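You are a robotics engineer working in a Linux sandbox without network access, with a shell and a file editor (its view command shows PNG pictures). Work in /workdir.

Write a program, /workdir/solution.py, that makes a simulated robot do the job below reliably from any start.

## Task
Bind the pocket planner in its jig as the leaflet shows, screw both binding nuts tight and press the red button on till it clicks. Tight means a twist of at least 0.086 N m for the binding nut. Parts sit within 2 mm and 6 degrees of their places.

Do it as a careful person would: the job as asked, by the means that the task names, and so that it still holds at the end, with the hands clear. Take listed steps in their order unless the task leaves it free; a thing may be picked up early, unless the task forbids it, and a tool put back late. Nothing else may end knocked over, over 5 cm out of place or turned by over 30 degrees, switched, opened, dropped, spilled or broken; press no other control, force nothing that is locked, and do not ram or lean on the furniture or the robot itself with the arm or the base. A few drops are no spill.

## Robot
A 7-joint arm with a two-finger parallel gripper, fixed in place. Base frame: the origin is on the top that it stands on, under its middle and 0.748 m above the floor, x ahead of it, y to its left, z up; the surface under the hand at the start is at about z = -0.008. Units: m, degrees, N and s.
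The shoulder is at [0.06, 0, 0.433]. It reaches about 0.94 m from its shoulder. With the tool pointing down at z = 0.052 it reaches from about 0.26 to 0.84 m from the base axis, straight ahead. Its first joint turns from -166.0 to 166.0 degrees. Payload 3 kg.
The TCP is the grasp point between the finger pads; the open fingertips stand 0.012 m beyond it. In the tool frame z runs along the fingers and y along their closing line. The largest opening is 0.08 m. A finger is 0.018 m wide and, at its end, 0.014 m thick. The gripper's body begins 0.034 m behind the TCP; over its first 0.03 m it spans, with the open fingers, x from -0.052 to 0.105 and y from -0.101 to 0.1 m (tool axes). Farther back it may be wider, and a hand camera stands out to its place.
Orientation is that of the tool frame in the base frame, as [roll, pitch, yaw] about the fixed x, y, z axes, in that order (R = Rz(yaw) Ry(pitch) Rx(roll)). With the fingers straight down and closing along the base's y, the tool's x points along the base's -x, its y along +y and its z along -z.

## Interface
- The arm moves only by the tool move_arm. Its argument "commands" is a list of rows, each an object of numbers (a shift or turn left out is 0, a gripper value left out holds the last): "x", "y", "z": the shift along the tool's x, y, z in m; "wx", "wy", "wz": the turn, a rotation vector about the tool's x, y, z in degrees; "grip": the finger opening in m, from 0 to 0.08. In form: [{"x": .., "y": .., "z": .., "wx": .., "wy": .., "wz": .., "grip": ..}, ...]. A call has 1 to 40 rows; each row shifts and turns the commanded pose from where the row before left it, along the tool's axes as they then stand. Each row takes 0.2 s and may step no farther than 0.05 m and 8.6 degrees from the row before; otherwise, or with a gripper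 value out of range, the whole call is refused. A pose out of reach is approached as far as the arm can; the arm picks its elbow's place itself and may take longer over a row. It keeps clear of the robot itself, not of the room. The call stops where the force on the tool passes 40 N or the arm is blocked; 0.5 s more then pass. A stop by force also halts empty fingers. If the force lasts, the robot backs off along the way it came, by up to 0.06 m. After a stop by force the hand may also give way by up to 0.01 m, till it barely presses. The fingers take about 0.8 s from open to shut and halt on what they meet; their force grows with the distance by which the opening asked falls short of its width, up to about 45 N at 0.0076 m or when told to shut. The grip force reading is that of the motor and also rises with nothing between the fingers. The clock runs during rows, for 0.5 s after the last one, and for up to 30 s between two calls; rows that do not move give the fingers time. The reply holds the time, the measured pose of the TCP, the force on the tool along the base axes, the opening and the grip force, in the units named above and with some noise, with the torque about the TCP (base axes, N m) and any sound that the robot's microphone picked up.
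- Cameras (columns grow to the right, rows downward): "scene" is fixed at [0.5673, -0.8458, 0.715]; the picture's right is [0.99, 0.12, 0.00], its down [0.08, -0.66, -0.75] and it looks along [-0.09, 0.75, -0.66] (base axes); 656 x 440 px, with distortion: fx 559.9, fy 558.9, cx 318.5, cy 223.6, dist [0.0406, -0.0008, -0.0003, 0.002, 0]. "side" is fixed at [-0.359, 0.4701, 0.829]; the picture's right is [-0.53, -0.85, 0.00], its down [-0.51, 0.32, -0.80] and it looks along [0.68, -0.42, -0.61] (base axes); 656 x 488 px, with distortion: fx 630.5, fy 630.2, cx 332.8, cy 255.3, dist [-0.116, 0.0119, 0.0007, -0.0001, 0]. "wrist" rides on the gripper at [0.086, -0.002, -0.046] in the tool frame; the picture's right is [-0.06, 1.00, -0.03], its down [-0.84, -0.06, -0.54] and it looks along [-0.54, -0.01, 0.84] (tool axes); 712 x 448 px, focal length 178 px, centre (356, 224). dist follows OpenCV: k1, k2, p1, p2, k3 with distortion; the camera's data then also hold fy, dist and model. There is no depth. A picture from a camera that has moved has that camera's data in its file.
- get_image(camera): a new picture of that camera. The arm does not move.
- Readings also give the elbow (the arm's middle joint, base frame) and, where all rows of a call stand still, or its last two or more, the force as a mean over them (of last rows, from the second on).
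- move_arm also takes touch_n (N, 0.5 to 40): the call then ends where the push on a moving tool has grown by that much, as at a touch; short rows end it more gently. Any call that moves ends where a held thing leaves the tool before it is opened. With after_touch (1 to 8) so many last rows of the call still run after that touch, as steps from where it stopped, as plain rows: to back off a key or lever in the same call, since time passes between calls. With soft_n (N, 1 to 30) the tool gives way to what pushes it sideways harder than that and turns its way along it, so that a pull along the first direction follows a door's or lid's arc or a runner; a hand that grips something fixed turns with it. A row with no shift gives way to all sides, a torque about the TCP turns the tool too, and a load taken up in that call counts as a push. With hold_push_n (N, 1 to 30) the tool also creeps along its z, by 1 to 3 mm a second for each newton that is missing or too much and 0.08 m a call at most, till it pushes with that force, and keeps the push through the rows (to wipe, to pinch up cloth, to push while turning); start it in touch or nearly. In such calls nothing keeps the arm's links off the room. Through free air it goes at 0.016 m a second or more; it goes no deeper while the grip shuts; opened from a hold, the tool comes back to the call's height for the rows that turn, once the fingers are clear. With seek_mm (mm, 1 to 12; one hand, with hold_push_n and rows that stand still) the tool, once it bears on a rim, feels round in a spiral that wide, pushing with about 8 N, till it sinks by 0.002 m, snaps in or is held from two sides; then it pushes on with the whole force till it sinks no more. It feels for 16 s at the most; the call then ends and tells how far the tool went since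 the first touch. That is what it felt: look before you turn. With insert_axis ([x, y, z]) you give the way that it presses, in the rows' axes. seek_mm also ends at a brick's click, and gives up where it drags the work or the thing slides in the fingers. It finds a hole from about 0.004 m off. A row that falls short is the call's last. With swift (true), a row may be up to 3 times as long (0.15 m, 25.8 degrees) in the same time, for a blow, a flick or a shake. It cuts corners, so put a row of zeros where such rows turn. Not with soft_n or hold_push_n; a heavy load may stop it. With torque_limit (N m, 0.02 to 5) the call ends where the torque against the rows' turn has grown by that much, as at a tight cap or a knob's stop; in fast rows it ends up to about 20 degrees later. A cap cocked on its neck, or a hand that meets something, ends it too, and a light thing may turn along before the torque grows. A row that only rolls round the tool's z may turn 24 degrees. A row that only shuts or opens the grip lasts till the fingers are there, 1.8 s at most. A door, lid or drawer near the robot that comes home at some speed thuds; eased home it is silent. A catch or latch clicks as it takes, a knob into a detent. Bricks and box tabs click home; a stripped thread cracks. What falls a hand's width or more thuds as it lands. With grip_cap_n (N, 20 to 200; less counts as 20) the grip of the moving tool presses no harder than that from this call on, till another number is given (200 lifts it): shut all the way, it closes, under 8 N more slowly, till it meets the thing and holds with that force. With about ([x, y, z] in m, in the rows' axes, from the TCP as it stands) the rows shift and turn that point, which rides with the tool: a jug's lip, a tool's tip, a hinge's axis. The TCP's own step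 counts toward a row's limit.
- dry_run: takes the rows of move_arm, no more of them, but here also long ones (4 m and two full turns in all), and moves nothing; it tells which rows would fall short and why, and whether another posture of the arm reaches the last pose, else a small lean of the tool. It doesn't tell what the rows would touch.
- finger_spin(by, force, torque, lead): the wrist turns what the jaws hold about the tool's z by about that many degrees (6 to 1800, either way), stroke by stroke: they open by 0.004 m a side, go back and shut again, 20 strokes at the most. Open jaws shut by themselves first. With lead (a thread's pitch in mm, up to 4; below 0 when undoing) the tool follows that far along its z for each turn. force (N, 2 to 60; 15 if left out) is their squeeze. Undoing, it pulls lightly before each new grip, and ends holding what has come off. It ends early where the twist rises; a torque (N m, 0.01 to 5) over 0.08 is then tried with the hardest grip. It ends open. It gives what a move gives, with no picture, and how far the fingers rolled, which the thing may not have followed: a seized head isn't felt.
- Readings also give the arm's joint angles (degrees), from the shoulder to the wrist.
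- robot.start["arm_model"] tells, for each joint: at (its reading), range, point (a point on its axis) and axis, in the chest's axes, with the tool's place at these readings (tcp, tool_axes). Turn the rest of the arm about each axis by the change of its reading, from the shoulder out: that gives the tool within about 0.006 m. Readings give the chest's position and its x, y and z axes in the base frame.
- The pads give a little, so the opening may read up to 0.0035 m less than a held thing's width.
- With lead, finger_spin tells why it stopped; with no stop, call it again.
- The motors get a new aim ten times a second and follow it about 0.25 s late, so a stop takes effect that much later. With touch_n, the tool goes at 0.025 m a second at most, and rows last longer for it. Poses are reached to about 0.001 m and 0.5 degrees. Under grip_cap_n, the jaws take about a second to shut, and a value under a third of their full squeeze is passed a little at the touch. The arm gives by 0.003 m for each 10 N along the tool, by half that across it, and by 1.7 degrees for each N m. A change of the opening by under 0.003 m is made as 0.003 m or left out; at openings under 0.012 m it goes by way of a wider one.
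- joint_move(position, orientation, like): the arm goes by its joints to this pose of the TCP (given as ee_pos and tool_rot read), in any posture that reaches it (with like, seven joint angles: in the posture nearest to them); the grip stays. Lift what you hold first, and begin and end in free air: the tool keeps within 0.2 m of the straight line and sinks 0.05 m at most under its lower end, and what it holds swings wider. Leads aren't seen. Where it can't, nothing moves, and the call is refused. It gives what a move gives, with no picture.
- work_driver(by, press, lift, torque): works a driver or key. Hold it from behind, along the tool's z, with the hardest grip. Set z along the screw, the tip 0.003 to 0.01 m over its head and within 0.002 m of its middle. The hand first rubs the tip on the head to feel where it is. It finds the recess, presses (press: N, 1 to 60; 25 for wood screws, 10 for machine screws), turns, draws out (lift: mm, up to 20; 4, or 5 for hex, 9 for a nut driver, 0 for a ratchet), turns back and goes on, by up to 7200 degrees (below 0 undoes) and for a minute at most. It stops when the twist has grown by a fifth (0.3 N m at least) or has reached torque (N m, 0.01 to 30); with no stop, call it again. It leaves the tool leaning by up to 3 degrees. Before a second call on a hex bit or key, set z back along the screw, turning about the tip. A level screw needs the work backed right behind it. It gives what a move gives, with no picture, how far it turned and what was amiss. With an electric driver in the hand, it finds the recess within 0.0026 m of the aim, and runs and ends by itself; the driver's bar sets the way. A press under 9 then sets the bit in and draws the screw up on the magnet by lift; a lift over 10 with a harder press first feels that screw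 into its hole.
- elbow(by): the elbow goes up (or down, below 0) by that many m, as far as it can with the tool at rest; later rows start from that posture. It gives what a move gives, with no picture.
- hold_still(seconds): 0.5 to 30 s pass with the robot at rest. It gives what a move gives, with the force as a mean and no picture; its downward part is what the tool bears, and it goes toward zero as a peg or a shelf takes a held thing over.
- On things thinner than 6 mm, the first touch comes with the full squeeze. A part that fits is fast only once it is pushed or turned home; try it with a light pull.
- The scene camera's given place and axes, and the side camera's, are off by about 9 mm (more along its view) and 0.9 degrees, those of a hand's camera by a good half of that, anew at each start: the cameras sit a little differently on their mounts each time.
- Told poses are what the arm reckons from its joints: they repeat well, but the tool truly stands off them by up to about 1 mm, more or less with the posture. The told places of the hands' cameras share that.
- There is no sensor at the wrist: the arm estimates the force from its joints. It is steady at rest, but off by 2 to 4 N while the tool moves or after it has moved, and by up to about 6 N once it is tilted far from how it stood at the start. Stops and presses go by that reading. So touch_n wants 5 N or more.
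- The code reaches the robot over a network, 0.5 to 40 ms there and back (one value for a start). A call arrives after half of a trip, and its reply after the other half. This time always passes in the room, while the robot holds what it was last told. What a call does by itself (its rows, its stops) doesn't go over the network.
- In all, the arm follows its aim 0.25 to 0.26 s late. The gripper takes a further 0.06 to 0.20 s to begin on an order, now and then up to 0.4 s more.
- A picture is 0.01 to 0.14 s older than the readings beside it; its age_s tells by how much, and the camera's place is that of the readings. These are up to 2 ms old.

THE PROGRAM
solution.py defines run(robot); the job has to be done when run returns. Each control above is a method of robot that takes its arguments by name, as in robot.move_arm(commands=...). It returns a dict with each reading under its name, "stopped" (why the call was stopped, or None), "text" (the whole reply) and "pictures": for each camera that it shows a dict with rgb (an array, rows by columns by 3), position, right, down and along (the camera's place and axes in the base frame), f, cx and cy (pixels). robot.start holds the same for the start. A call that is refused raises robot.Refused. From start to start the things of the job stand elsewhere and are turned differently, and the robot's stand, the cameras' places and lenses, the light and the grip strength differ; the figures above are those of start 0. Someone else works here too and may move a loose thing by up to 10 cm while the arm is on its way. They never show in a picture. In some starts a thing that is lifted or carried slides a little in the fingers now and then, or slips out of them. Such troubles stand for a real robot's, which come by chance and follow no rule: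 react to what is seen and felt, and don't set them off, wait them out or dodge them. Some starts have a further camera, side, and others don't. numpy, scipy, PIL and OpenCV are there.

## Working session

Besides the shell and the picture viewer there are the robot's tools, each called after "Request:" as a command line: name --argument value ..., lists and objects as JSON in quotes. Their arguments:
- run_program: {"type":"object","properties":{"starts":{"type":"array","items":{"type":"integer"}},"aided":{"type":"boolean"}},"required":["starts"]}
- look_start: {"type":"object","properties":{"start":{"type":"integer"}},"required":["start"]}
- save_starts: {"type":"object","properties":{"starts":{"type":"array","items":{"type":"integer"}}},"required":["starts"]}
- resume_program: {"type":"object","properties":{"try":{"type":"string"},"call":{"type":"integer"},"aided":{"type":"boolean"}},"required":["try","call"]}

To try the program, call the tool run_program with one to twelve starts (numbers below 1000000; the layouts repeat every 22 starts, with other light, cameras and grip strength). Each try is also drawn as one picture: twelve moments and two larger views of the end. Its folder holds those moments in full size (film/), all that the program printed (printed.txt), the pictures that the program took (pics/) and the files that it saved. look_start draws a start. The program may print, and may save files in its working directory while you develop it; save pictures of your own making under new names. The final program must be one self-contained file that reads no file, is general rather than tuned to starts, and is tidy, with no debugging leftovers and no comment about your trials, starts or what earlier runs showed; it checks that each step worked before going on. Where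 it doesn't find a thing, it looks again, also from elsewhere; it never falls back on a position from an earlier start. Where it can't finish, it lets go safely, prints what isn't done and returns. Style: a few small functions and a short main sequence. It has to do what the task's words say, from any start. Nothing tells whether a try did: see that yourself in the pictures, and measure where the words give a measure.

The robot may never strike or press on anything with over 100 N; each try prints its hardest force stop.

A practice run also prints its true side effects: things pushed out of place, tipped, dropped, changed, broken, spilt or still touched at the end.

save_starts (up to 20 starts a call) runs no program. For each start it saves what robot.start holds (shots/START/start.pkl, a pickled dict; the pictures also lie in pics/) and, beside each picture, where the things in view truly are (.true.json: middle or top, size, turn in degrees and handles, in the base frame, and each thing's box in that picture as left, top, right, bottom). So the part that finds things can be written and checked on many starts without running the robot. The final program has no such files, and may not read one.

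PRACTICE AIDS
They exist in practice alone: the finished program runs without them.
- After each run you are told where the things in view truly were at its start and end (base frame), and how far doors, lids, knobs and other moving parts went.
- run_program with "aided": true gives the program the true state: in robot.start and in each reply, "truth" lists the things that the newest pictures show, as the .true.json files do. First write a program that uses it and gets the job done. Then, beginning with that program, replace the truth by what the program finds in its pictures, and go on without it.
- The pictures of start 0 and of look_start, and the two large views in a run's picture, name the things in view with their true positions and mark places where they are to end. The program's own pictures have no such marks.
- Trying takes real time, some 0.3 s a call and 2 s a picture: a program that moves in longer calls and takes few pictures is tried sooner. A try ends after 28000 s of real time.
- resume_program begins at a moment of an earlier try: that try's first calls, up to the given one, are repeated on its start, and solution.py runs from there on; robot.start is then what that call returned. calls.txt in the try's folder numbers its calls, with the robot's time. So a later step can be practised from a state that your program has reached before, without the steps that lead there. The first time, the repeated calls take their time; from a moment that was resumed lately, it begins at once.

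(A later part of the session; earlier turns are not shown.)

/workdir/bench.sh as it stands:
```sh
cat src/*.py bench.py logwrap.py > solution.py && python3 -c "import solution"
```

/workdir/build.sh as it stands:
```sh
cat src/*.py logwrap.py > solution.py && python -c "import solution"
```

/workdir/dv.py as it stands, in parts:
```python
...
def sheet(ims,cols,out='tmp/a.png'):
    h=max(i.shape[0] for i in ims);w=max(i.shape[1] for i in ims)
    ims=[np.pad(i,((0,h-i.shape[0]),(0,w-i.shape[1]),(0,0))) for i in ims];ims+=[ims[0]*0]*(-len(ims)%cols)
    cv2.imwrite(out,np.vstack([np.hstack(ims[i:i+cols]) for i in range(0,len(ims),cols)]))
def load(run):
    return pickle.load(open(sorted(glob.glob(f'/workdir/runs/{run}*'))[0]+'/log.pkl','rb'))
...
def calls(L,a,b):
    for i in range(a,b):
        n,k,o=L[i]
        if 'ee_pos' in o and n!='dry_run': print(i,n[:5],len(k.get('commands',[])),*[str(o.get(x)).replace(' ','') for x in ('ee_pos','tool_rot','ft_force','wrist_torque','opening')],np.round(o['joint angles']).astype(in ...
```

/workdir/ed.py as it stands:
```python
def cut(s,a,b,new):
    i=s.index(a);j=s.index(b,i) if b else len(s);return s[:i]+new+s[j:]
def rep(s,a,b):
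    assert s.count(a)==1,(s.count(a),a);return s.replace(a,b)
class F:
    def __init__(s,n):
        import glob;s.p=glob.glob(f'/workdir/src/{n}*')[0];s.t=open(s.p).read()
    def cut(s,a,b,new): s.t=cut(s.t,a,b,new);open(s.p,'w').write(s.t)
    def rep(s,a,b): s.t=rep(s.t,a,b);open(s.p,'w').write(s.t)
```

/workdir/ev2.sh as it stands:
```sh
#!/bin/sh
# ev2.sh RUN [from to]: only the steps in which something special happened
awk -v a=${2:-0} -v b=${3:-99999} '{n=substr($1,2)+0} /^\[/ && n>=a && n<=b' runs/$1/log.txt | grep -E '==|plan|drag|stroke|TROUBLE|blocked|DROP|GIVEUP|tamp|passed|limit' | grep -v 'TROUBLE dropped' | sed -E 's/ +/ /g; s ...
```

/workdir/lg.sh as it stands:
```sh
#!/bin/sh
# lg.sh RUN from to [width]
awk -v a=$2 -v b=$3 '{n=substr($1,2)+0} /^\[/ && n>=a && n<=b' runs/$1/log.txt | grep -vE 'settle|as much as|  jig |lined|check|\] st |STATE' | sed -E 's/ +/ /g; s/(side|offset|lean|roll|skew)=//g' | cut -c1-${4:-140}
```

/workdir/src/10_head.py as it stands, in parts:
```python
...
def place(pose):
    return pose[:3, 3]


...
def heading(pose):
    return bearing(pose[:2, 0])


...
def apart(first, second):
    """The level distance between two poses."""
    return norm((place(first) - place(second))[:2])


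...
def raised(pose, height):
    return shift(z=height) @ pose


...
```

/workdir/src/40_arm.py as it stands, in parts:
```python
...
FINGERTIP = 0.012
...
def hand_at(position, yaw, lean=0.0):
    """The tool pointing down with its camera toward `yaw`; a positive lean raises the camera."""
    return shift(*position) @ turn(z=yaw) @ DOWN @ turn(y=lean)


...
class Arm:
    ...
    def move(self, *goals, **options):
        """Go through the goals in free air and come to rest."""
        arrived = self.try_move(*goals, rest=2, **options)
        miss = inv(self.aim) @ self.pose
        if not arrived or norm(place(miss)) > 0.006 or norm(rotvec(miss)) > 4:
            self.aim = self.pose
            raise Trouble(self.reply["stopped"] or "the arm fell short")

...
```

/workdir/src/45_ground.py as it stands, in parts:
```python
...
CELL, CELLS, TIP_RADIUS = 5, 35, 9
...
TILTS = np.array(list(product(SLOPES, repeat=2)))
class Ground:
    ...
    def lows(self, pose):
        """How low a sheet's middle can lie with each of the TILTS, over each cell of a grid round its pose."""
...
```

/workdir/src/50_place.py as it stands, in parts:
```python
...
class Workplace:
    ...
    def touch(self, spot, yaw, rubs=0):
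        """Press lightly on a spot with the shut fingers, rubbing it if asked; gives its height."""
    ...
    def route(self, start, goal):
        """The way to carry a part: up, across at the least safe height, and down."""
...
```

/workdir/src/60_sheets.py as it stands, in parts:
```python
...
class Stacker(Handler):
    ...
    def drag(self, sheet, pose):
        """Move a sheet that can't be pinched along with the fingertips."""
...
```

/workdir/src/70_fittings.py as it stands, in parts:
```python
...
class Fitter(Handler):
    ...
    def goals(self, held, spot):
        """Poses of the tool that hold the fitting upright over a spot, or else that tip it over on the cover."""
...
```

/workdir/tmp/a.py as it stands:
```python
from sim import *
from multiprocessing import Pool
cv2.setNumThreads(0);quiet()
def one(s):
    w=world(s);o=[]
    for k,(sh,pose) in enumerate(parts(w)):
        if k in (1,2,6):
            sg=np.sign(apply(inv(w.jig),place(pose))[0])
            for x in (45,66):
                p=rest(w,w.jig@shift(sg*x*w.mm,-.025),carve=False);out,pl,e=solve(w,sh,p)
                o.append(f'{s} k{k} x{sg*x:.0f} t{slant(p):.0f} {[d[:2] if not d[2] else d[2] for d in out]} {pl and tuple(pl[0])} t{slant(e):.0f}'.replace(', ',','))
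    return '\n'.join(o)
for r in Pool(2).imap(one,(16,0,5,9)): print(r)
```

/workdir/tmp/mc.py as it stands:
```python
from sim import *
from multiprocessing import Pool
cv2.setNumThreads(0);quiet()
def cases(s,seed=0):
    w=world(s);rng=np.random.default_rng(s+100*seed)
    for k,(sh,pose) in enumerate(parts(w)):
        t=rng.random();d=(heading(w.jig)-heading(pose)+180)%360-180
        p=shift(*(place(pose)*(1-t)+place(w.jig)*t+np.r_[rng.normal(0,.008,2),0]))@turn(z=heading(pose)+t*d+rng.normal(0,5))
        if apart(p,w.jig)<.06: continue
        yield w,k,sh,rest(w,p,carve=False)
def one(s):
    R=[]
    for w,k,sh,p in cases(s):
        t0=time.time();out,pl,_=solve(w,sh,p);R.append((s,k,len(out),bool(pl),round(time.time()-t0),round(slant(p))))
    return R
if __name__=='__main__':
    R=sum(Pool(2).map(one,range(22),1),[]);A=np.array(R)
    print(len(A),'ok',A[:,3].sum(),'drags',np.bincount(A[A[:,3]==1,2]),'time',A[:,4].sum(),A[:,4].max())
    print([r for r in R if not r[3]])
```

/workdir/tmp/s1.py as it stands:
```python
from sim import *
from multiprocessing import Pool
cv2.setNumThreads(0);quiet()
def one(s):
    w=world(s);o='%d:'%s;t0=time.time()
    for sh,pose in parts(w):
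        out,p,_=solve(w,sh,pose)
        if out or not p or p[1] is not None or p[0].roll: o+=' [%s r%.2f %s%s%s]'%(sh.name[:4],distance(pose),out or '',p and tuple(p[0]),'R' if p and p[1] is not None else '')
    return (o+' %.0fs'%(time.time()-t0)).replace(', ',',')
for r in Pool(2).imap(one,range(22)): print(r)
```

```bash
cd /workdir && grep -c "lift_by_post" src/60_sheets.py && python3 - <<'E'
from ed import F
f=F('45')
f.cut("            catches = lows[(tilt","            yield (press, way)","""            uphill = np.maximum(TILTS[tilt] @ way, 0)
            catches = lows[(tilt, *ahead)] - lows[tilt, i, j] > CELL * uphill + 2
            catches |= (steep[ahead] > 0.6) & (uphill > 0.2)
            risk = 6 * cv2.blur(catches.astype(float), (3, 3)) + 4 * steep + norm(press) / 150
""")
f.rep("        tilt, height = pressed.argmin(0), pressed.min(0)\n","        tilt, height = pressed.argmin(0), pressed.min(0)\n        steep = norm(TILTS[tilt], axis=2)\n")
f.rep("endless where the sheet's edge would catch.","endless where the sheet would catch or rear up.")
E
sh build.sh; python3 lint.py; PYTHONPATH=$PYTHONPATH:. python3 tmp/a.py | grep x.*66;  PYTHONPATH=$PYTHONPATH:. timeout 400 python3 tmp/mc.py; PYTHONPATH=$PYTHONPATH:. python3 tmp/s1.py | grep '\['; cat bs.py
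```

```text
2
unused truth_now
no attr Handler see_held 1118
16 k1 x-66 t33 [((19,0),(0,15)),((19,0),(0,40)),((0,0),(-25,25))] (-90,42,0,0) t18
16 k2 x66 t33 [((19,38),(30,-30)),((19,-38),(35,0))] (-90,0,0,0) t0
16 k6 x66 t33 [((19,38),(30,-30)),((19,-38),(35,0))] (-90,0,0,0) t0
0 k1 x-66 t33 [((19,0),(0,-40)),((19,38),(0,-35)),((19,38),(10,-10))] (-90,0,0,0) t15
0 k2 x66 t45 [((0,0),(0,-40)),((-19,38),(0,-35))] (-90,0,0,0) t15
0 k6 x66 t45 [((0,0),(0,-40)),((-19,38),(0,-35))] (-90,0,0,0) t15
5 k1 x-66 t33 [((19,0),(-5,0)),((-19,0),(-40,0))] (-90,-23,-20,0) t7
5 k2 x66 t33 [((0,0),(10,0)),((-19,-38),(30,-30))] (-90,23,20,0) t15
5 k6 x66 t33 [((0,0),(10,0)),((-19,-38),(35,35))] (-90,42,10,-8) t13
9 k1 x-66 t33 [((19,-38),(0,-35))] (-90,-12,0,0) t7
9 k2 x66 t33 [((-19,0),(0,-25)),((0,-38),(-20,0)),((-19,0),(-30,0))] (-90,0,0,0) t0
9 k6 x66 t33 [((-19,0),(40,-40)),((-19,0),(10,10))] (-90,-23,-10,0) t15
192 ok 192 drags [149  33   9   0   1] time 62 9
[]
2: [purp r0.18 (-90,42,35,0)R] [page r0.23 (-90,0,0,4)] 0s
4: [purp r0.63 (-90,-23,-20,4)] [page r0.79 (-90,-12,0,4)] [yell r0.83 [((0,0),(0,35),0),((0,-38),(0,20),0)](-90,23,20,-4)] 3s
5: [oran r0.80 [((0,0),(5,5),0),((0,0),(0,25),0)](-90,-23,0,-4)] 3s
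6: [purp r0.23 (90,0,0,-4)] 0s
7: [page r0.23 (-90,0,0,4)] 0s
11: [page r0.53 (-90,42,20,-4)R] 0s
12: [page r0.79 (-90,0,0,4)] [yell r0.82 [((0,0),(-15,15),0),((19,0),(-25,0),0)](-90,0,0,0)] [page r0.19 [((0,0),(0,40),0)](-90,42,20,0)R] 3s
13: [yell r0.80 (-90,-23,-10,4)] 0s
17: [back r0.26 (-90,0,0,4)] 0s
18: [gree r0.72 (-90,42,35,4)R] [page r0.79 (-90,0,0,4)] [oran r0.78 (-90,0,0,4)] 0s
20: [page r0.22 (-90,0,0,-4)] 0s
"""bs.py RUN : one token per event for each part of a bench run"""
import sys,re,glob
for r in sorted(glob.glob(f'runs/{sys.argv[1]}*')):
    o='';new=True
    for l in open(r+'/log.txt'):
        if l[0]!='[': continue
        n=l[1:l.index(']')];t=l[l.index(']')+1:].strip()
        if t.startswith('=='): o+=f' [{n} {t[3:7]}]' if new else '|';new=False
        elif t[:3] in('st ','STA'): new=True
        for k,c in (('DROP','v'),('drag','d'),('blocked','b'),('GIVEUP','XXX'),('tamp','t'),('hover','p'),('floor','p'),('passed its','!')):
            if t.startswith(k) or k[0]=='p' and k in t: o+=c
        if t.startswith('TROUBLE') and 'dropped' not in t: o+='('+t.split()[-1]+')'
        if 'Traceback' in t: o+=' CRASH'
    print(r[5:],o)
```

```bash
cd /workdir && python3 - <<'E'
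from ed import F
f=F('60')
f.rep("if apart(goal, pose) > 0.009 * max(len(vain), 1) and","if (drag.spin or apart(goal, pose) > 0.009 * max(len(vain), 1)) and")
E
sh build.sh; PYTHONPATH=$PYTHONPATH:. python3 tmp/s1.py | grep -E '^(5|12):'; sh bench.sh; python3 lint.py
```

```text
5: [oran r0.80 [((0,0),(0,0),-20)](-90,23,20,0)] 0s
12: [page r0.79 (-90,0,0,4)] [yell r0.82 [((0,0),(0,0),35)](-90,23,20,0)] [page r0.19 [((0,0),(0,0),-20)](-90,42,35,0)R] 0s
unused truth_now
no attr Handler see_held 1118
no attr Workplace armed 1680
```

Request:
run_program --starts '[104,88,89,93,97,103,107,91,95,102,106,109]' --aided true

```text
start 104: the program ran to its end; ended at 2861 s after 1320 calls; force stops 0; side effects: none; picture: runs/037_start104/film.png
truly, at the start (base frame, m): binding jig middle [0.35, 0.378, 0.007], turned 8.0 degrees; back cover middle [0.212, 0.276, 0.029], turned 10.0 degrees; page block middle [0.029, 0.403, 0.009], turned -20.0 degrees; pink divider middle [0.699, 0.398, 0.008], turned 163.0 degrees; page block middle [0.696, 0.257, 0.009], turned -17.0 degrees; purple divider middle [0.603, 0.255, 0.008], turned -18.0 degrees; page block middle [0.213, 0.408, 0.009], turned -8.0 degrees; green divider middle [0.608, 0.401, 0.008], turned -13.0 degrees; page block middle [0.031, 0.26, 0.009], turned -10.0 degrees; yellow divider middle [0.504, 0.263, 0.008], turned 10.0 degrees; page block middle [0.125, 0.267, 0.009], turned 10.0 degrees; orange divider middle [0.514, 0.407, 0.008], turned -9.0 degrees; front cover middle [0.12, 0.406, 0.011], turned -9.0 degrees; binding nut middle [0.308, 0.193, -0.004], turned -166.0 degrees; binding nut middle [0.38, 0.244, 0.004], turned -37.0 degrees; cover button middle [0.419,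 0.233, 0.003], turned 162.0 degrees
truly, at the end (base frame, m): binding jig middle [0.349, 0.383, 0.007], turned 6.0 degrees; back cover middle [0.348, 0.383, 0.04], turned 6.0 degrees; page block middle [0.348, 0.383, 0.029], turned 6.0 degrees; pink divider middle [0.349, 0.379, 0.026], turned 6.0 degrees; page block middle [0.347, 0.384, 0.035], turned 6.0 degrees; purple divider middle [0.349, 0.379, 0.032], turned 6.0 degrees; page block middle [0.348, 0.383, 0.024], turned 6.0 degrees; green divider middle [0.348, 0.379, 0.037], turned 7.0 degrees; page block middle [0.029, 0.26, 0.009], turned -11.0 degrees; yellow divider middle [0.539, 0.256, 0.003], turned 2.0 degrees; page block middle [0.348, 0.383, 0.04], turned 6.0 degrees; orange divider middle [0.559, 0.406, 0.008], turned -2.0 degrees; front cover middle [0.119, 0.405, 0.011], turned -10.0 degrees; binding nut middle [0.308, 0.193, -0.004], turned -166.0 degrees; binding nut middle [0.345, 0.253, 0.004], turned -31.0 degrees; cover button middle [0.365, 0.163, -0.005], turned 107.0 degrees

start 88: the program ran to its end; ended at 1103 s after 308 calls; force stops 0; side effects: none; picture: runs/037_start88/film.png
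truly, at the start (base frame, m): binding jig middle [0.551, -0.026, 0.008], turned 133.0 degrees; back cover middle [0.308, -0.072, 0.025], turned 53.0 degrees; page block middle [0.743, -0.358, 0.011], turned 9.0 degrees; pink divider middle [0.805, -0.226, 0.009], turned 124.0 degrees; page block middle [0.387, 0.143, 0.011], turned -52.0 degrees; purple divider middle [0.721, -0.189, 0.009], turned 145.0 degrees; page block middle [0.457, 0.074, 0.011], turned -54.0 degrees; green divider middle [0.646, -0.143, 0.009], turned 151.0 degrees; page block middle [0.32, 0.198, 0.011], turned -53.0 degrees; yellow divider middle [0.654, -0.32, 0.009], turned 175.0 degrees; page block middle [0.214, 0.089, 0.011], turned -51.0 degrees; orange divider middle [0.573, -0.269, 0.009], turned 143.0 degrees; front cover middle [0.282, 0.034, 0.012], turned 122.0 degrees; binding nut middle [0.403, -0.189, 0.005], turned 105.0 degrees; binding nut middle [0.479, -0.206, 0.005], turned 70.0 degrees; cover button middle [0.435, -0.199, 0.004], turned 133.0 degrees
truly, at the end (base frame, m): binding jig middle [0.551, -0.026, 0.008], turned 133.0 degrees; back cover middle [0.411, -0.068, 0.021], turned -135.0 degrees; page block middle [0.743, -0.358, 0.011], turned 9.0 degrees; pink divider middle [0.805, -0.226, 0.009], turned 124.0 degrees; page block middle [0.387, 0.143, 0.011], turned -52.0 degrees; purple divider middle [0.721, -0.189, 0.009], turned 145.0 degrees; page block middle [0.457, 0.074, 0.011], turned -54.0 degrees; green divider middle [0.646, -0.143, 0.009], turned 151.0 degrees; page block middle [0.32, 0.198, 0.011], turned -53.0 degrees; yellow divider middle [0.654, -0.32, 0.009], turned 175.0 degrees; page block middle [0.214, 0.089, 0.011], turned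 -51.0 degrees; orange divider middle [0.573, -0.269, 0.009], turned 143.0 degrees; front cover middle [0.282, 0.034, 0.012], turned 122.0 degrees; binding nut middle [0.403, -0.189, 0.005], turned 105.0 degrees; binding nut middle [0.479, -0.206, 0.005], turned 70.0 degrees; cover button middle [0.435, -0.199, 0.004], turned 133.0 degrees

start 89: the program ran to its end; ended at 2973 s after 1737 calls; force stops 0; side effects: none; picture: runs/037_start89/film.png
truly, at the start (base frame, m): binding jig middle [0.524, -0.124, 0.011], turned 130.0 degrees; back cover middle [0.264, -0.076, 0.027], turned 119.0 degrees; page block middle [0.34, 0.17, 0.012], turned 114.0 degrees; pink divider middle [0.568, -0.367, 0.01], turned -51.0 degrees; page block middle [0.384, 0.092, 0.012], turned 117.0 degrees; purple divider middle [0.508, -0.302, 0.01], turned 132.0 degrees; page block middle [0.629, -0.431, 0.012], turned -53.0 degrees; green divider middle [0.672, -0.285, 0.01], turned -67.0 degrees; page block middle [0.227, 0.094, 0.012], turned 120.0 degrees; yellow divider middle [0.621, -0.212, 0.01], turned -73.0 degrees; page block middle [0.438, 0.028, 0.012], turned 122.0 degrees; orange divider middle [0.732, -0.347, 0.01], turned -72.0 degrees; front cover middle [0.271, 0.021, 0.013], turned -54.0 degrees; binding nut middle [0.336, -0.19, 0.007], turned -145.0 degrees; binding nut middle [0.372, -0.254, 0.007], turned 0.0 degrees; cover button middle [0.401, -0.275, 0.006], turned -33.0 degrees
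truly, at the end (base frame, m): binding jig middle [0.523, -0.124, 0.011], turned 130.0 degrees; back cover middle [0.523, -0.124, 0.044], turned -49.0 degrees; page block middle [0.523, -0.123, 0.045], turned -49.0 degrees; pink divider middle [0.521, -0.126, 0.03], turned -49.0 degrees; page block middle [0.523, -0.123, 0.033], turned -49.0 degrees; purple divider middle [0.52, -0.126, 0.036], turned -49.0 degrees; page block middle [0.523, -0.123, 0.039], turned -49.0 degrees; green divider middle [0.52, -0.126, 0.042], turned -49.0 degrees; page block middle [0.523, -0.123, 0.05], turned -49.0 degrees; yellow divider middle [0.52, -0.126, 0.048], turned -49.0 degrees; page block middle [0.524, -0.124, 0.028], turned -49.0 degrees; orange divider middle [0.521, -0.125, 0.053], turned -49.0 degrees; front cover middle [0.523, -0.123, 0.057], turned -49.0 degrees; binding nut middle [0.534, -0.089, 0.063], turned -17.0 degrees; binding nut middle [0.487, -0.129, 0.063], turned 18.0 degrees; cover button middle [0.532, -0.132, 0.062], turned -134.0 degrees

start 93: the program ran to its end; ended at 1950 s after 1063 calls; force stops 0; side effects: none; picture: runs/037_start93/film.png
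truly, at the start (base frame, m): binding jig middle [0.334, -0.434, 0.011], turned -103.0 degrees; back cover middle [0.244, -0.27, 0.031], turned 95.0 degrees; page block middle [0.218, -0.762, 0.011], turned 115.0 degrees; pink divider middle [0.194, -0.596, 0.01], turned 92.0 degrees; page block middle [0.377, -0.172, 0.011], turned 88.0 degrees; purple divider middle [0.327, -0.579, 0.01], turned -104.0 degrees; page block middle [0.382, -0.259, 0.011], turned 104.0 degrees; green divider middle [0.204, -0.677, 0.01], turned 107.0 degrees; page block middle [0.228, -0.101, 0.011], turned 99.0 degrees; yellow divider middle [0.34, -0.665, 0.01], turned -92.0 degrees; page block middle [0.364, -0.087, 0.011], turned 98.0 degrees; orange divider middle [0.346, -0.754, 0.01], turned 102.0 degrees; front cover middle [0.238, -0.189, 0.013], turned 106.0 degrees; binding nut middle [0.152, -0.365, 0.007], turned -30.0 degrees; binding nut middle [0.171, -0.395, 0.007], turned 171.0 degrees; cover button middle [0.148, -0.444, 0.006], turned -173.0 degrees
truly, at the end (base frame, m): binding jig middle [0.344, -0.398, 0.011], turned -103.0 degrees; back cover middle [0.344, -0.399, 0.045], turned -103.0 degrees; page block middle [0.344, -0.398, 0.046], turned -103.0 degrees; pink divider middle [0.34, -0.397, 0.031], turned -103.0 degrees; page block middle [0.344, -0.398, 0.034], turned -103.0 degrees; purple divider middle [0.34, -0.398, 0.037], turned -103.0 degrees; page block middle [0.344, -0.399, 0.028], turned -103.0 degrees; green divider middle [0.341, -0.398, 0.043], turned -102.0 degrees; page block middle [0.345, -0.399, 0.051], turned -103.0 degrees; yellow divider middle [0.34, -0.397, 0.049], turned -103.0 degrees; page block middle [0.345, -0.398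, 0.04], turned -103.0 degrees; orange divider middle [0.34, -0.398, 0.054], turned -103.0 degrees; front cover middle [0.345, -0.399, 0.059], turned -103.0 degrees; binding nut middle [0.379, -0.386, 0.064], turned -129.0 degrees; binding nut middle [0.318, -0.372, 0.064], turned -137.0 degrees; cover button middle [0.342, -0.411, 0.063], turned 8.0 degrees

start 97: the program ran to its end; ended at 2740 s after 1678 calls; force stops 1, the hardest at 45 N; side effects: none; picture: runs/037_start97/film.png
truly, at the start (base frame, m): binding jig middle [0.362, 0.383, 0.012], turned 16.0 degrees; back cover middle [0.201, 0.297, 0.032], turned -147.0 degrees; page block middle [0.019, 0.421, 0.015], turned 15.0 degrees; pink divider middle [0.661, 0.475, 0.013], turned -154.0 degrees; page block middle [0.106, 0.425, 0.015], turned 5.0 degrees; purple divider middle [0.517, 0.302, 0.013], turned -164.0 degrees; page block middle [0.187, 0.434, 0.015], turned -167.0 degrees; green divider middle [0.49, 0.44, 0.013], turned -171.0 degrees; page block middle [0.025, 0.283, 0.015], turned -157.0 degrees; yellow divider middle [0.573, 0.453, 0.013], turned -160.0 degrees; page block middle [0.688, 0.34, 0.015], turned 162.0 degrees; orange divider middle [0.609, 0.312, 0.013], turned 160.0 degrees; front cover middle [0.116, 0.289, 0.016], turned 19.0 degrees; binding nut middle [0.33, 0.243, 0.01], turned -111.0 degrees; binding nut middle [0.408, 0.241, 0.01], turned -118.0 degrees; cover button middle [0.361, 0.233, 0.009], turned 73.0 degrees
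truly, at the end (base frame, m): binding jig middle [0.362, 0.383, 0.012], turned 16.0 degrees; back cover middle [0.363, 0.383, 0.042], turned 16.0 degrees; page block middle [0.363, 0.383, 0.043], turned 16.0 degrees; pink divider middle [0.364, 0.379, 0.03], turned 16.0 degrees; page block middle [0.363, 0.382, 0.032], turned 16.0 degrees; purple divider middle [0.364, 0.38, 0.035], turned 16.0 degrees; page block middle [0.363, 0.383, 0.027], turned 16.0 degrees; green divider middle [0.364, 0.379, 0.04], turned 16.0 degrees; page block middle [0.363, 0.382, 0.048], turned 16.0 degrees; yellow divider middle [0.364, 0.379, 0.045], turned 16.0 degrees; page block middle [0.362, 0.383, 0.038], turned 16.0 degrees; orange divider middle [0.364, 0.379, 0.051], turned 16.0 degrees; front cover middle [0.363, 0.383, 0.054], turned 16.0 degrees; binding nut middle [0.338, 0.405, 0.059], turned -57.0 degrees; binding nut middle [0.353, 0.351, 0.059], turned 117.0 degrees; cover button middle [0.374, 0.386, 0.058], turned -90.0 degrees

start 103: the program ran to its end; ended at 645 s after 416 calls; force stops 0; side effects: none; picture: runs/037_start103/film.png
truly, at the start (base frame, m): binding jig middle [0.535, -0.038, 0.017], turned -42.0 degrees; back cover middle [0.349, -0.036, 0.038], turned 126.0 degrees; page block middle [0.34, 0.224, 0.018], turned 121.0 degrees; pink divider middle [0.628, -0.329, 0.017], turned 151.0 degrees; page block middle [0.408, 0.155, 0.018], turned 150.0 degrees; purple divider middle [0.552, -0.272, 0.017], turned 120.0 degrees; page block middle [0.699, -0.378, 0.018], turned 136.0 degrees; green divider middle [0.794, -0.269, 0.017], turned -7.0 degrees; page block middle [0.236, 0.123, 0.018], turned 126.0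 degrees; yellow divider middle [0.712, -0.208, 0.017], turned -23.0 degrees; page block middle [0.475, 0.079, 0.018], turned 147.0 degrees; orange divider middle [0.648, -0.154, 0.017], turned -36.0 degrees; front cover middle [0.296, 0.049, 0.02], turned 134.0 degrees; binding nut middle [0.372, -0.132, 0.013], turned -25.0 degrees; binding nut middle [0.418, -0.204, 0.013], turned 103.0 degrees; cover button middle [0.395, -0.161, 0.012], turned -90.0 degrees
truly, at the end (base frame, m): binding jig middle [0.535, -0.038, 0.017], turned -42.0 degrees; back cover middle [0.535, -0.038, 0.051], turned -42.0 degrees; page block middle [0.322, 0.237, 0.018], turned 121.0 degrees; pink divider middle [0.628, -0.329, 0.017], turned 151.0 degrees; page block middle [0.389, 0.169, 0.018], turned 150.0 degrees; purple divider middle [0.552, -0.272, 0.017], turned 120.0 degrees; page block middle [0.699, -0.378, 0.018], turned 136.0 degrees; green divider middle [0.794, -0.269, 0.017], turned -7.0 degrees; page block middle [0.218, 0.137, 0.018], turned 126.0 degrees; yellow divider middle [0.712, -0.208, 0.017], turned -23.0 degrees; page block middle [0.446, -0.007, 0.014], turned -48.0 degrees; orange divider middle [0.648, -0.154, 0.017], turned -36.0 degrees; front cover middle [0.278, 0.063, 0.02], turned 135.0 degrees; binding nut middle [0.372, -0.132, 0.013], turned -25.0 degrees; binding nut middle [0.418, -0.204, 0.013], turned 103.0 degrees; cover button middle [0.395, -0.161, 0.012], turned -90.0 degrees

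start 107: the program ran to its end; ended at 442 s after 297 calls; force stops 0; side effects: none; picture: runs/037_start107/film.png
truly, at the start (base frame, m): binding jig middle [0.388, 0.378, 0.014], turned -7.0 degrees; back cover middle [0.238, 0.275, 0.034], turned 178.0 degrees; page block middle [0.725, 0.261, 0.015], turned 32.0 degrees; pink divider middle [0.545, 0.251, 0.014], turned 10.0 degrees; page block middle [0.154, 0.407, 0.015], turned 5.0 degrees; purple divider middle [0.639, 0.397, 0.014], turned 148.0 degrees; page block middle [0.245, 0.409, 0.015], turned -168.0 degrees; green divider middle [0.548, 0.399, 0.014], turned 169.0 degrees; page block middle [0.071, 0.262, 0.015], turned -8.0 degrees; yellow divider middle [0.63, 0.256, 0.014], turned 15.0 degrees; page block middle [0.16, 0.266, 0.015], turned 174.0 degrees; orange divider middle [0.721, 0.395, 0.014], turned 156.0 degrees; front cover middle [0.066, 0.4, 0.017], turned -7.0 degrees; binding nut middle [0.367, 0.237, 0.011], turned -16.0 degrees; binding nut middle [0.455, 0.2, 0.006], turned -3.0 degrees; cover button middle [0.401, 0.248, 0.01], turned -2.0 degrees
truly, at the end (base frame, m): binding jig middle [0.388, 0.378, 0.014], turned -7.0 degrees; back cover middle [0.387, 0.378, 0.046], turned -7.0 degrees; page block middle [0.725, 0.261, 0.015], turned 32.0 degrees; pink divider middle [0.473, 0.322, -0.002], turned -7.0 degrees; page block middle [0.154, 0.407, 0.015], turned 5.0 degrees; purple divider middle [0.639, 0.397, 0.014], turned 148.0 degrees; page block middle [0.387, 0.378, 0.03], turned -7.0 degrees; green divider middle [0.548, 0.399, 0.014], turned 169.0 degrees; page block middle [0.071, 0.262, 0.015], turned -8.0 degrees; yellow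 divider middle [0.63, 0.256, 0.014], turned 15.0 degrees; page block middle [0.16, 0.266, 0.015], turned 174.0 degrees; orange divider middle [0.721, 0.395, 0.014], turned 156.0 degrees; front cover middle [0.066, 0.4, 0.017], turned -7.0 degrees; binding nut middle [0.367, 0.237, 0.011], turned -16.0 degrees; binding nut middle [0.455, 0.2, 0.006], turned -3.0 degrees; cover button middle [0.401, 0.248, 0.01], turned -2.0 degrees

start 91: the program ran to its end; ended at 1195 s after 728 calls; force stops 0; side effects: none; picture: runs/037_start91/film.png
truly, at the start (base frame, m): binding jig middle [0.387, 0.348, 0.016], turned 3.0 degrees; back cover middle [0.25, 0.186, 0.031], turned 161.0 degrees; page block middle [0.064, 0.397, 0.018], turned -14.0 degrees; pink divider middle [0.531, 0.233, 0.017], turned -175.0 degrees; page block middle [0.152, 0.393, 0.018], turned 163.0 degrees; purple divider middle [0.599, 0.381, 0.017], turned 28.0 degrees; page block middle [0.706, 0.251, 0.018], turned 11.0 degrees; green divider middle [0.512, 0.377, 0.017], turned 9.0 degrees; page block middle [0.057, 0.258, 0.018], turned -171.0 degrees; yellow divider middle [0.697, 0.392, 0.017], turned -140.0 degrees; page block middle [0.155, 0.251, 0.018], turned 172.0 degrees; orange divider middle [0.622, 0.243, 0.017], turned -161.0 degrees; front cover middle [0.241, 0.401, 0.019], turned 155.0 degrees; binding nut middle [0.357, 0.185, 0.014], turned -23.0 degrees; binding nut middle [0.406, 0.201, 0.014], turned 7.0 degrees; cover button middle [0.438, 0.184, 0.013], turned -97.0 degrees
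truly, at the end (base frame, m): binding jig middle [0.373, 0.348, 0.016], turned 9.0 degrees; back cover middle [0.373, 0.348, 0.048], turned 9.0 degrees; page block middle [0.372, 0.348, 0.038], turned 9.0 degrees; pink divider middle [0.373, 0.345, 0.035], turned 9.0 degrees; page block middle [0.373, 0.348, 0.033], turned 9.0 degrees; purple divider middle [0.501, 0.388, 0.01], turned 5.0 degrees; page block middle [0.73, 0.249, 0.018], turned 10.0 degrees; green divider middle [0.528, 0.39, 0.019], turned 5.0 degrees; page block middle [0.034, 0.257, 0.018], turned -168.0 degrees; yellow divider middle [0.724, 0.39, 0.017], turned -141.0 degrees; page block middle [0.132, 0.255, 0.018], turned 175.0 degrees; orange divider middle [0.646, 0.243, 0.017], turned -162.0 degrees; front cover middle [0.204, 0.412, 0.019], turned 165.0 degrees; binding nut middle [0.357, 0.185, 0.014], turned -23.0 degrees; binding nut middle [0.406, 0.201, 0.014], turned 7.0 degrees; cover button middle [0.438, 0.184, 0.013], turned -97.0 degrees

start 95: the program ran to its end; ended at 2414 s after 1386 calls; force stops 0; side effects: pl cards was pushed out of place; picture: runs/037_start95/film.png
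truly, at the start (base frame, m): binding jig middle [0.533, -0.07, 0.011], turned -56.0 degrees; back cover middle [0.317, -0.105, 0.026], turned 166.0 degrees; page block middle [0.673, -0.405, 0.012], turned -55.0 degrees; pink divider middle [0.649, -0.198, 0.011], turned 123.0 degrees; page block middle [0.369, 0.102, 0.012], turned -54.0 degrees; purple divider middle [0.61, -0.35, 0.011], turned -39.0 degrees; page block middle [0.44, 0.049, 0.012], turned 140.0 degrees; green divider middle [0.552, -0.291, 0.011], turned -39.0 degrees; page block middle [0.225, 0.055, 0.012], turned 140.0 degrees; yellow divider middle [0.706, -0.247, 0.011], turned 130.0 degrees; page block middle [0.289, 0.006, 0.012], turned 134.0 degrees; orange divider middle [0.767, -0.309, 0.011], turned 157.0 degrees; front cover middle [0.306, 0.155, 0.014], turned -47.0 degrees; binding nut middle [0.389, -0.138, 0.009], turned -22.0 degrees; binding nut middle [0.449, -0.186, 0.009], turned -131.0 degrees; cover button middle [0.403, -0.175, 0.008], turned 134.0 degrees
truly, at the end (base frame, m): binding jig middle [0.532, -0.085, 0.011], turned -50.0 degrees; back cover middle [0.532, -0.085, 0.043], turned -50.0 degrees; page block middle [0.532, -0.085, 0.038], turned -50.0 degrees; pink divider middle [0.529, -0.087, 0.03], turned -50.0 degrees; page block middle [0.532, -0.085, 0.033], turned -50.0 degrees; purple divider middle [0.528, -0.087, 0.035], turned -50.0 degrees; page block middle [0.532, -0.085, 0.027], turned -50.0 degrees; green divider middle [0.529, -0.086, 0.041], turned -50.0 degrees; page block middle [0.225, 0.055, 0.012], turned 140.0 degrees; yellow divider middle [0.809, -0.424, 0.011], turned 154.0 degrees; page block middle [0.532, -0.084, 0.043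], turned -50.0 degrees; orange divider middle [0.915, -0.406, 0.011], turned 175.0 degrees; front cover middle [0.306, 0.155, 0.014], turned -47.0 degrees; binding nut middle [0.389, -0.138, 0.009], turned -22.0 degrees; binding nut middle [0.449, -0.186, 0.009], turned -131.0 degrees; cover button middle [0.403, -0.175, 0.008], turned 134.0 degrees

start 102: the program ran to its end; ended at 32 s after 16 calls; force stops 1, the hardest at 134 N; side effects: none; picture: runs/037_start102/film.png
truly, at the start (base frame, m): binding jig middle [0.397, 0.371, 0.009], turned 13.0 degrees; back cover middle [0.257, 0.272, 0.03], turned 59.0 degrees; page block middle [0.052, 0.385, 0.012], turned -180.0 degrees; pink divider middle [0.552, 0.272, 0.011], turned 15.0 degrees; page block middle [0.143, 0.394, 0.012], turned -9.0 degrees; purple divider middle [0.532, 0.419, 0.011], turned 12.0 degrees; page block middle [0.742, 0.301, 0.012], turned -168.0 degrees; green divider middle [0.644, 0.285, 0.011], turned -176.0 degrees; page block middle [0.069, 0.245, 0.012], turned -170.0 degrees; yellow divider middle [0.712, 0.444, 0.011], turned 161.0 degrees; page block middle [0.163, 0.254, 0.012], turned -148.0 degrees; orange divider middle [0.622, 0.427, 0.011], turned -176.0 degrees; front cover middle [0.234, 0.41, 0.013], turned 14.0 degrees; binding nut middle [0.364, 0.222, 0.007], turned -82.0 degrees; binding nut middle [0.455, 0.224, 0.007], turned 18.0 degrees; cover button middle [0.399, 0.218, 0.006], turned -89.0 degrees
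truly, at the end (base frame, m): binding jig middle [0.397, 0.371, 0.009], turned 13.0 degrees; back cover middle [0.257, 0.272, 0.03], turned 59.0 degrees; page block middle [0.052, 0.385, 0.012], turned -180.0 degrees; pink divider middle [0.552, 0.272, 0.011], turned 15.0 degrees; page block middle [0.143, 0.394, 0.012], turned -9.0 degrees; purple divider middle [0.532, 0.419, 0.011], turned 12.0 degrees; page block middle [0.742, 0.301, 0.012], turned -168.0 degrees; green divider middle [0.644, 0.285, 0.011], turned -176.0 degrees; page block middle [0.069, 0.245, 0.012], turned -170.0 degrees; yellow divider middle [0.712, 0.444, 0.011], turned 161.0 degrees; page block middle [0.163, 0.254, 0.012], turned -148.0 degrees; orange divider middle [0.622, 0.427, 0.011], turned -176.0 degrees; front cover middle [0.234, 0.41, 0.013], turned 14.0 degrees; binding nut middle [0.364, 0.222, 0.007], turned -82.0 degrees; binding nut middle [0.455, 0.224, 0.007], turned 18.0 degrees; cover button middle [0.399, 0.218, 0.006], turned -89.0 degrees

start 106: the program ran to its end; ended at 1090 s after 738 calls; force stops 1, the hardest at 40 N; side effects: none; picture: runs/037_start106/film.png
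truly, at the start (base frame, m): binding jig middle [0.479, 0.238, 0.017], turned -9.0 degrees; back cover middle [0.334, 0.081, 0.03], turned 10.0 degrees; page block middle [0.192, 0.318, 0.017], turned -1.0 degrees; pink divider middle [0.729, 0.214, 0.016], turned -169.0 degrees; page block middle [0.276, 0.309, 0.017], turned -1.0 degrees; purple divider middle [0.682, 0.053, 0.016], turned 32.0 degrees; page block middle [0.363, 0.307, 0.017], turned 178.0 degrees; green divider middle [0.77, 0.081, 0.016], turned 21.0 degrees; page block middle [0.176, 0.189, 0.017], turned -9.0 degrees; yellow divider middle [0.649, 0.18, 0.016], turned 0.0 degrees; page block middle [0.844, 0.104, 0.017], turned 21.0 degrees; orange divider middle [0.809, 0.226, 0.016], turned 18.0 degrees; front cover middle [0.263, 0.178, 0.018], turned -9.0 degrees; binding nut middle [0.444, 0.06, 0.013], turned -154.0 degrees; binding nut middle [0.492, 0.077, 0.013], turned -28.0 degrees; cover button middle [0.56, 0.051, 0.012], turned 117.0 degrees
truly, at the end (base frame, m): binding jig middle [0.478, 0.238, 0.017], turned -9.0 degrees; back cover middle [0.437, 0.138, 0.035], turned -111.0 degrees; page block middle [0.189, 0.317, 0.017], turned -1.0 degrees; pink divider middle [0.478, 0.234, 0.034], turned -8.0 degrees; page block middle [0.479, 0.239, 0.037], turned -8.0 degrees; purple divider middle [0.553, 0.182, 0.012], turned -8.0 degrees; page block middle [0.479, 0.239, 0.031], turned -9.0 degrees; green divider middle [0.77, 0.081, 0.016], turned 21.0 degrees; page block middle [0.174, 0.188, 0.017], turned -9.0 degrees; yellow divider middle [0.649, 0.18, 0.016], turned 0.0 degrees; page block middle [0.844, 0.104, 0.017], turned 21.0 degrees; orange divider middle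 [0.809, 0.226, 0.016], turned 18.0 degrees; front cover middle [0.261, 0.178, 0.018], turned -8.0 degrees; binding nut middle [0.444, 0.06, 0.013], turned -154.0 degrees; binding nut middle [0.492, 0.077, 0.013], turned -28.0 degrees; cover button middle [0.56, 0.05, 0.012], turned 117.0 degrees

start 109: the program ran to its end; ended at 455 s after 291 calls; force stops 0; side effects: none; picture: runs/037_start109/film.png
truly, at the start (base frame, m): binding jig middle [0.347, 0.305, 0.008], turned -95.0 degrees; back cover middle [0.179, 0.516, 0.022], turned -116.0 degrees; page block middle [0.395, 0.69, 0.008], turned 90.0 degrees; pink divider middle [0.395, 0.076, 0.007], turned -99.0 degrees; page block middle [0.39, 0.612, 0.008], turned -97.0 degrees; purple divider middle [0.269, 0.163, 0.007], turned -92.0 degrees; page block middle [0.389, 0.528, 0.008], turned 81.0 degrees; green divider middle [0.268, 0.075, 0.007], turned 87.0 degrees; page block middle [0.26, -0.01, 0.008], turned 86.0 degrees; yellow divider middle [0.403, 0.155, 0.007], turned 84.0 degrees; page block middle [0.259, 0.62, 0.008], turned -87.0 degrees; orange divider middle [0.398, -0.012, 0.007], turned 95.0 degrees; front cover middle [0.259, 0.702, 0.009], turned 91.0 degrees; binding nut middle [0.18, 0.357, -0.004], turned -71.0 degrees; binding nut middle [0.231, 0.4, 0.004], turned -175.0 degrees; cover button middle [0.226, 0.308, 0.003], turned 107.0 degrees
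truly, at the end (base frame, m): binding jig middle [0.347, 0.305, 0.008], turned -95.0 degrees; back cover middle [0.347, 0.305, 0.042], turned -95.0 degrees; page block middle [0.395, 0.69, 0.008], turned 90.0 degrees; pink divider middle [0.382, 0.191, -0.004], turned -87.0 degrees; page block middle [0.39, 0.612, 0.008], turned -97.0 degrees; purple divider middle [0.262, 0.153, 0.005], turned -129.0 degrees; page block middle [0.347, 0.305, 0.025], turned -95.0 degrees; green divider middle [0.264, 0.048, 0.007], turned 85.0 degrees; page block middle [0.253, -0.037, 0.008], turned 84.0 degrees; yellow divider middle [0.412, 0.123, 0.011], turned 83.0 degrees; page block middle [0.259, 0.62, 0.008], turned -87.0 degrees; orange divider middle [0.391, -0.043, 0.007], turned 93.0 degrees; front cover middle [0.259, 0.702, 0.009], turned 91.0 degrees; binding nut middle [0.18, 0.357, -0.004], turned -71.0 degrees; binding nut middle [0.231, 0.4, 0.004], turned -175.0 degrees; cover button middle [0.226, 0.308, 0.003], turned 107.0 degrees
```

```bash
cd /workdir; sh build.sh; python3 bs.py 037; cut -c1-220 runs/037_start102/log.txt; cat > tmp/a.py <<'E'
from dv import *
L=load('037_start102');calls(L,0,len(L));print(list(L[0][2]['pictures']))
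I=[cv2.resize(o['pictures']['wrist']['rgb'][...,::-1],None,fx=.7,fy=.7,interpolation=cv2.INTER_AREA) for n,k,o in L if n=='get_image'];sheet(I,3)
E
PYTHONPATH=$PYTHONPATH:. python3 tmp/a.py
```

```text
037_start102 !
037_start103  [34 back]pv|p [85 page]pv|p(0.8m)|p(0.9m)|p(1.0m)|p(1.2m)|dddddddd(1.8m)XXX
037_start104  [34 back]pv|p [138 page]pt [176 pink]pv|ddddp [319 page]p [346 purp]pv|pp [416 page]pv|p(1.6m)|p [496 gree]pv|p [548 page]p [584 yell]pv|(3.4m)|dpbpddd(7.9m)|dpbpdddp(10.1m)|dppddddd(14.2m)|dpp(17.2m)XXX
037_start106  [34 back]pv|p [91 page]pv|dp(0.8m)|p!!(0.8m)|p(1.0m)|p(1.1m)|pt [451 pink]pv|dp [516 page]pv|p [568 purp]pv|(2.1m)|(2.3m)|(2.5m)|(2.7m)|(2.9m)XXX
037_start107  [34 back]pv|p [86 page]pv|p(0.7m)|pt [193 pink]pv|(0.8m)|(0.9m)|(0.9m)|(1.0m)|(1.0m)XXX
037_start109  [34 back]pv|p [85 page]p [115 pink]pv|dddd(1.0m)|(1.0m)|(1.1m)|(1.1m)|(1.2m)XXX
037_start88  [34 back]pv|(3.6m)|(5.8m)|(8.0m)|(10.2m)|(12.4m)XXX
037_start89  [32 back]pv|p(0.6m)|p [128 page]pv|p [185 pink]pv|dddddpp [335 page]p [372 purp]pv|p [423 page]p [449 gree]pv|ddddddp [599 page]p [634 yell]pv|dpt [709 page]p [741 oran]pv|p [800 fron]pv|dddddddd(2.6m)|dddddddd(3.0m)|dddddddd(3.5m)|ddpp [1421 bind]pv|p [1508 bind]pv|p|pp [1661 butt]pv|p
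037_start91  [32 back]pv|p [98 page]pt [133 pink]pv|p [197 page]pv|dddpp(1.7m)|p [349 purp]pv|dddddddd(2.7m)|ddd(2.9m)|d(2.9m)|d(3.0m)|d(3.1m)XXX
037_start93  [55 back]pv|pbpbp [160 page]pv|pt [223 pink]pv|pt [284 page]pv|p(0.9m)|p [365 purp]pv|pt [425 page]pv|p [480 gree]pv|p [537 page]pv|p [589 yell]pv|p [639 page]p [665 oran]dpv|p [730 fron]pv|p [795 bind]pv|p [883 bind]pv|(1.8m)|p [990 butt]pv|p
037_start95  [34 back]pv|p(0.6m)|pbpp [148 page]pt [184 pink]pv|pt [246 page]p [280 purp]pv|p [332 page]p [360 gree]pv|dddddddd(1.5m)|dddp(1.7m)|dpbpbpbdp [764 page]p [799 yell]dddddddd(2.8m)|dddddddd(3.5m)|dddddddd(4.4m)|dddd(5.0m)|dddddddd(5.7m)|(5.8m)XXX
037_start97  [34 back]pv|p [90 page]pv|p [142 pink]pv|p [200 page]pv|pbdddpbddd(1.2m)|dp(1.3m)|pbp [543 purp]pv|p [604 page]pv|dp [701 gree]pv|p [762 page]p [787 yell]pv|p [842 page]pv|p(1.7m)|ddpbddddd(2.2m)|d!ddddpbdd(2.6m)|pp [1273 oran]pv|p [1323 fron]pv|p [1378 bind]pv|p [1461 bind]pv|p [1545 butt]pv|ppp
[1] work 4
[13]     jig [  1.02 -12.8   22.04  -0.01] 0.95 0.9293
[15]    STOP move_arm stopped in row 7: the force on the tool passed its limit at 134 N (the readings are from after the stop); the commanded pose is now the measured one [-0.4, -4.5, 4.0]
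[17] END @1.3m cpu 0.3m
0 start 0 [0.3508,0.3351,0.2831] [-180.0,0.0,-180.0] [0.0,0.0,0.0] [0.0,0.0,0.0] 0.0801 [ 47  -3   2 148   0  36  49] 
1 move_ 1 [0.3509,0.335,0.2831] [-180.0,0.0,-180.0] [0.1,0.0,0.0] [0.0,0.01,0.02] 0.0801 [ 47  -3   2 148   0  36  49] 
2 joint 0 [0.5681,0.3086,0.4197] [180.0,-10.1,-148.9] [-0.7,1.0,1.4] [-0.14,-0.07,0.05] 0.0801 [35 15 -4 99  1 76  0] 
3 move_ 2 [0.5678,0.3079,0.42] [-179.9,-10.1,-149.0] [-0.6,0.9,1.1] [-0.08,-0.04,0.06] 0.0801 [34 14 -4 99  1 76  0] 
5 move_ 1 [0.5678,0.3079,0.42] [-179.9,-10.1,-149.0] [-0.6,0.9,1.1] [-0.11,-0.04,0.07] 0.0801 [34 14 -4 99  1 76  0] 
6 joint 0 [0.4828,0.2558,0.4197] [-179.9,-10.0,-149.0] [-0.4,0.8,0.1] [0.04,-0.03,0.07] 0.0801 [ 34  -3  -3 122   0  71   0] 
7 move_ 2 [0.4832,0.2561,0.4196] [-179.9,-10.1,-149.0] [-0.5,0.9,0.0] [0.05,-0.01,0.07] 0.0801 [ 34  -3  -3 122   0  71   0] 
9 move_ 1 [0.4832,0.2561,0.4196] [-179.9,-10.1,-149.0] [-0.4,0.8,0.0] [0.04,-0.01,0.07] 0.0801 [ 34  -3  -3 122   0  71   0] 
10 joint 0 [0.3901,0.3866,0.185] [-179.9,-20.0,-130.5] [1.1,-1.8,-0.7] [0.2,0.18,0.03] 0.0801 [ 48  26   1 120  -1  54   1] 
11 move_ 2 [0.3902,0.3865,0.185] [-179.9,-19.9,-130.6] [1.1,-1.9,-0.7] [0.2,0.2,0.02] 0.0801 [ 48  26   1 120  -1  54   1] 
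13 move_ 1 [0.3901,0.3864,0.1854] [-179.9,-20.0,-130.6] [1.0,-1.8,-1.0] [0.19,0.16,-0.06] 0.0 [ 48  26   1 120  -1  54   1] 
14 move_ 7 [0.395,0.3741,0.0313] [-179.9,-0.1,-130.5] [-0.4,-4.5,4.0] [0.18,0.13,0.07] 0.0 [ 47  43   0 128  -3   9   1] stopped in row 7: the force on the tool passed its limit at 
15 move_ 1 [0.3939,0.3737,0.0315] [180.0,-0.1,-130.5] [-0.3,-1.4,0.2] [0.15,0.13,0.03] 0.0299 [ 47  43   0 128  -3   8   1] 
16 move_ 6 [0.3945,0.3737,0.1792] [-179.9,-0.1,-130.5] [-0.4,-0.6,1.1] [0.05,0.02,-0.03] 0.0299 [ 46  19   2 137  -2  24   0] 
['scene', 'wrist', 'side']
```

View /workdir/tmp/a.png

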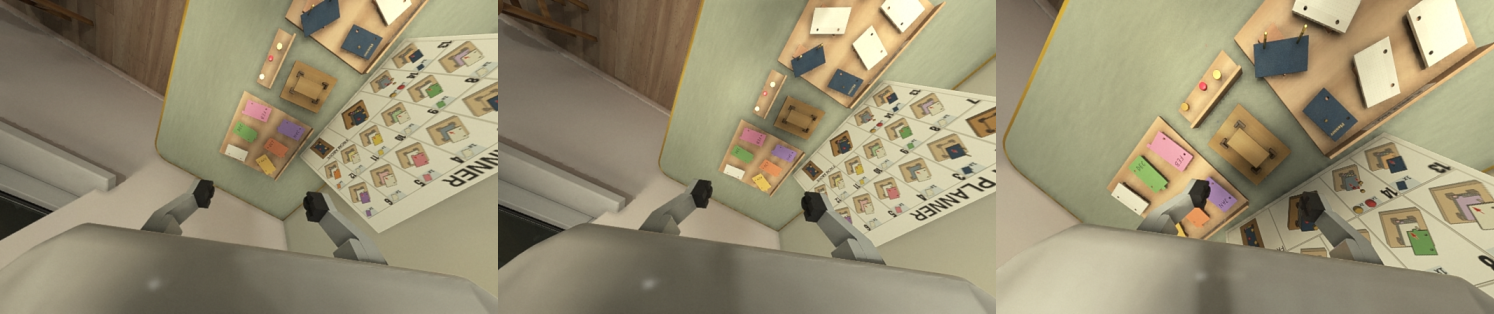

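```bash
cd /workdir && sed -i "s/t=l\[l.index('\]')+1:\].strip()/t=l[l.index(']')+1:].split(' @')[0].strip()/" bs.py && sed -i "s#runs/\$1/log.txt |#runs/\$1/log.txt | sed 's/ @.*//' |#" ev2.sh lg.sh && python3 - <<'E'
from ed import F
f=F('50')
f.rep("def touch(self, spot, yaw, rubs=0):","def touch(self, spot, yaw, doubt=0.03, rubs=0):")
f.rep("hand_at(spot - [0, 0, 0.02], yaw)","hand_at(spot + [0, 0, FINGERTIP - doubt], yaw)")
f.rep("        arm.move(raised(below, 0.09), raised(below, 0.06))\n","        arm.descend(raised(below, 2 * doubt + 0.03), raised(below, 2 * doubt))\n")
f.rep("self.touch(place(self.jig), yaw))","self.touch(place(self.jig), yaw, 0.06))")
f.rep("        self.arm.move(*self.route(self.arm.aim, goal))","        self.arm.descend(*self.route(self.arm.aim, goal), legs=2)")
f.rep("        self.arm.move(*down, step=0.04 if goal[2, 3] > 0.1 else 0.02)","        self.arm.descend(*down)")
F('60').rep("heading(self.arm.aim), 1)","heading(self.arm.aim), rubs=1)")
F('40').rep("    def pose_joints(",'''    def descend(self, *goals, legs=1):
        """Go through the goals, slowly and with an eye on the force on the last legs."""
        self.move(*goals[:-legs])
        if norm(self.aim - goals[-1]) > 1e-6:
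            self.move(*goals[-legs:], step=0.005, touch_n=12)

    def pose_joints(''')
E
sh build.sh; python3 lint.py; ./lg.sh 037_start103 108 175 120| grep -v 'tray\|change'; echo; for s in 103 104 106 107 89 91 93 95 97; do grep -h TROUBLE runs/037_start$s/log.txt | sed 's/ @.*//; s/.*TROUBLE //; s/the [a-z]* \(block\|divider\|cover\)/X/' ; done | sort | uniq -c
```

```text
unused truth_now
no attr Handler see_held 1124
[108] == page block
[113] recognise 10 [(180, 15, 45), (125, 15, 45), (125, 10, 45)]
[117] measure [ 0.29 -0. 0.23 0.23 -0.05 -0.11]
[119] plan Grasp(90, 0, 0, -4) 2 r 0.4482 tilt [16.19 40.39] z 44.14 
[124] hover [-0.4 -0.27 0.32 0.21 0.15 0.03] 0.9931 0.9273
[128] TROUBLE the arm fell short
[139] == page block
[144] recognise 10 [(180, 10, 45)]
[148] measure [ 0.11 -0.02 0.02 -0.13 -0.1 0.13]
[150] plan Grasp(90, 0, 0, -4) 2 r 0.4487 tilt [15.81 40.56] z 44.28 
[155] hover [-0.51 -0.28 0. 0.21 0.07 0.03] 0.9861 0.9455
[159] TROUBLE the arm fell short
[170] == page block
[175] recognise 11 [(180, 10, 45), (135, 15, 40), (115, 15, 40)]

     14 X can't be taken
     13 X is hemmed in
      5 X is not to be seen
     63 dropped
      9 it slipped out of the fingers
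      1 stopped in row 4: the force on the tool passed its limit at 40 N (the readings are from after the stop); the commanded pose is now the measured one
      4 the arm fell short
      2 the fingers missed X
      3 the jig is not to be seen
      1 there is no room for the fingers
```

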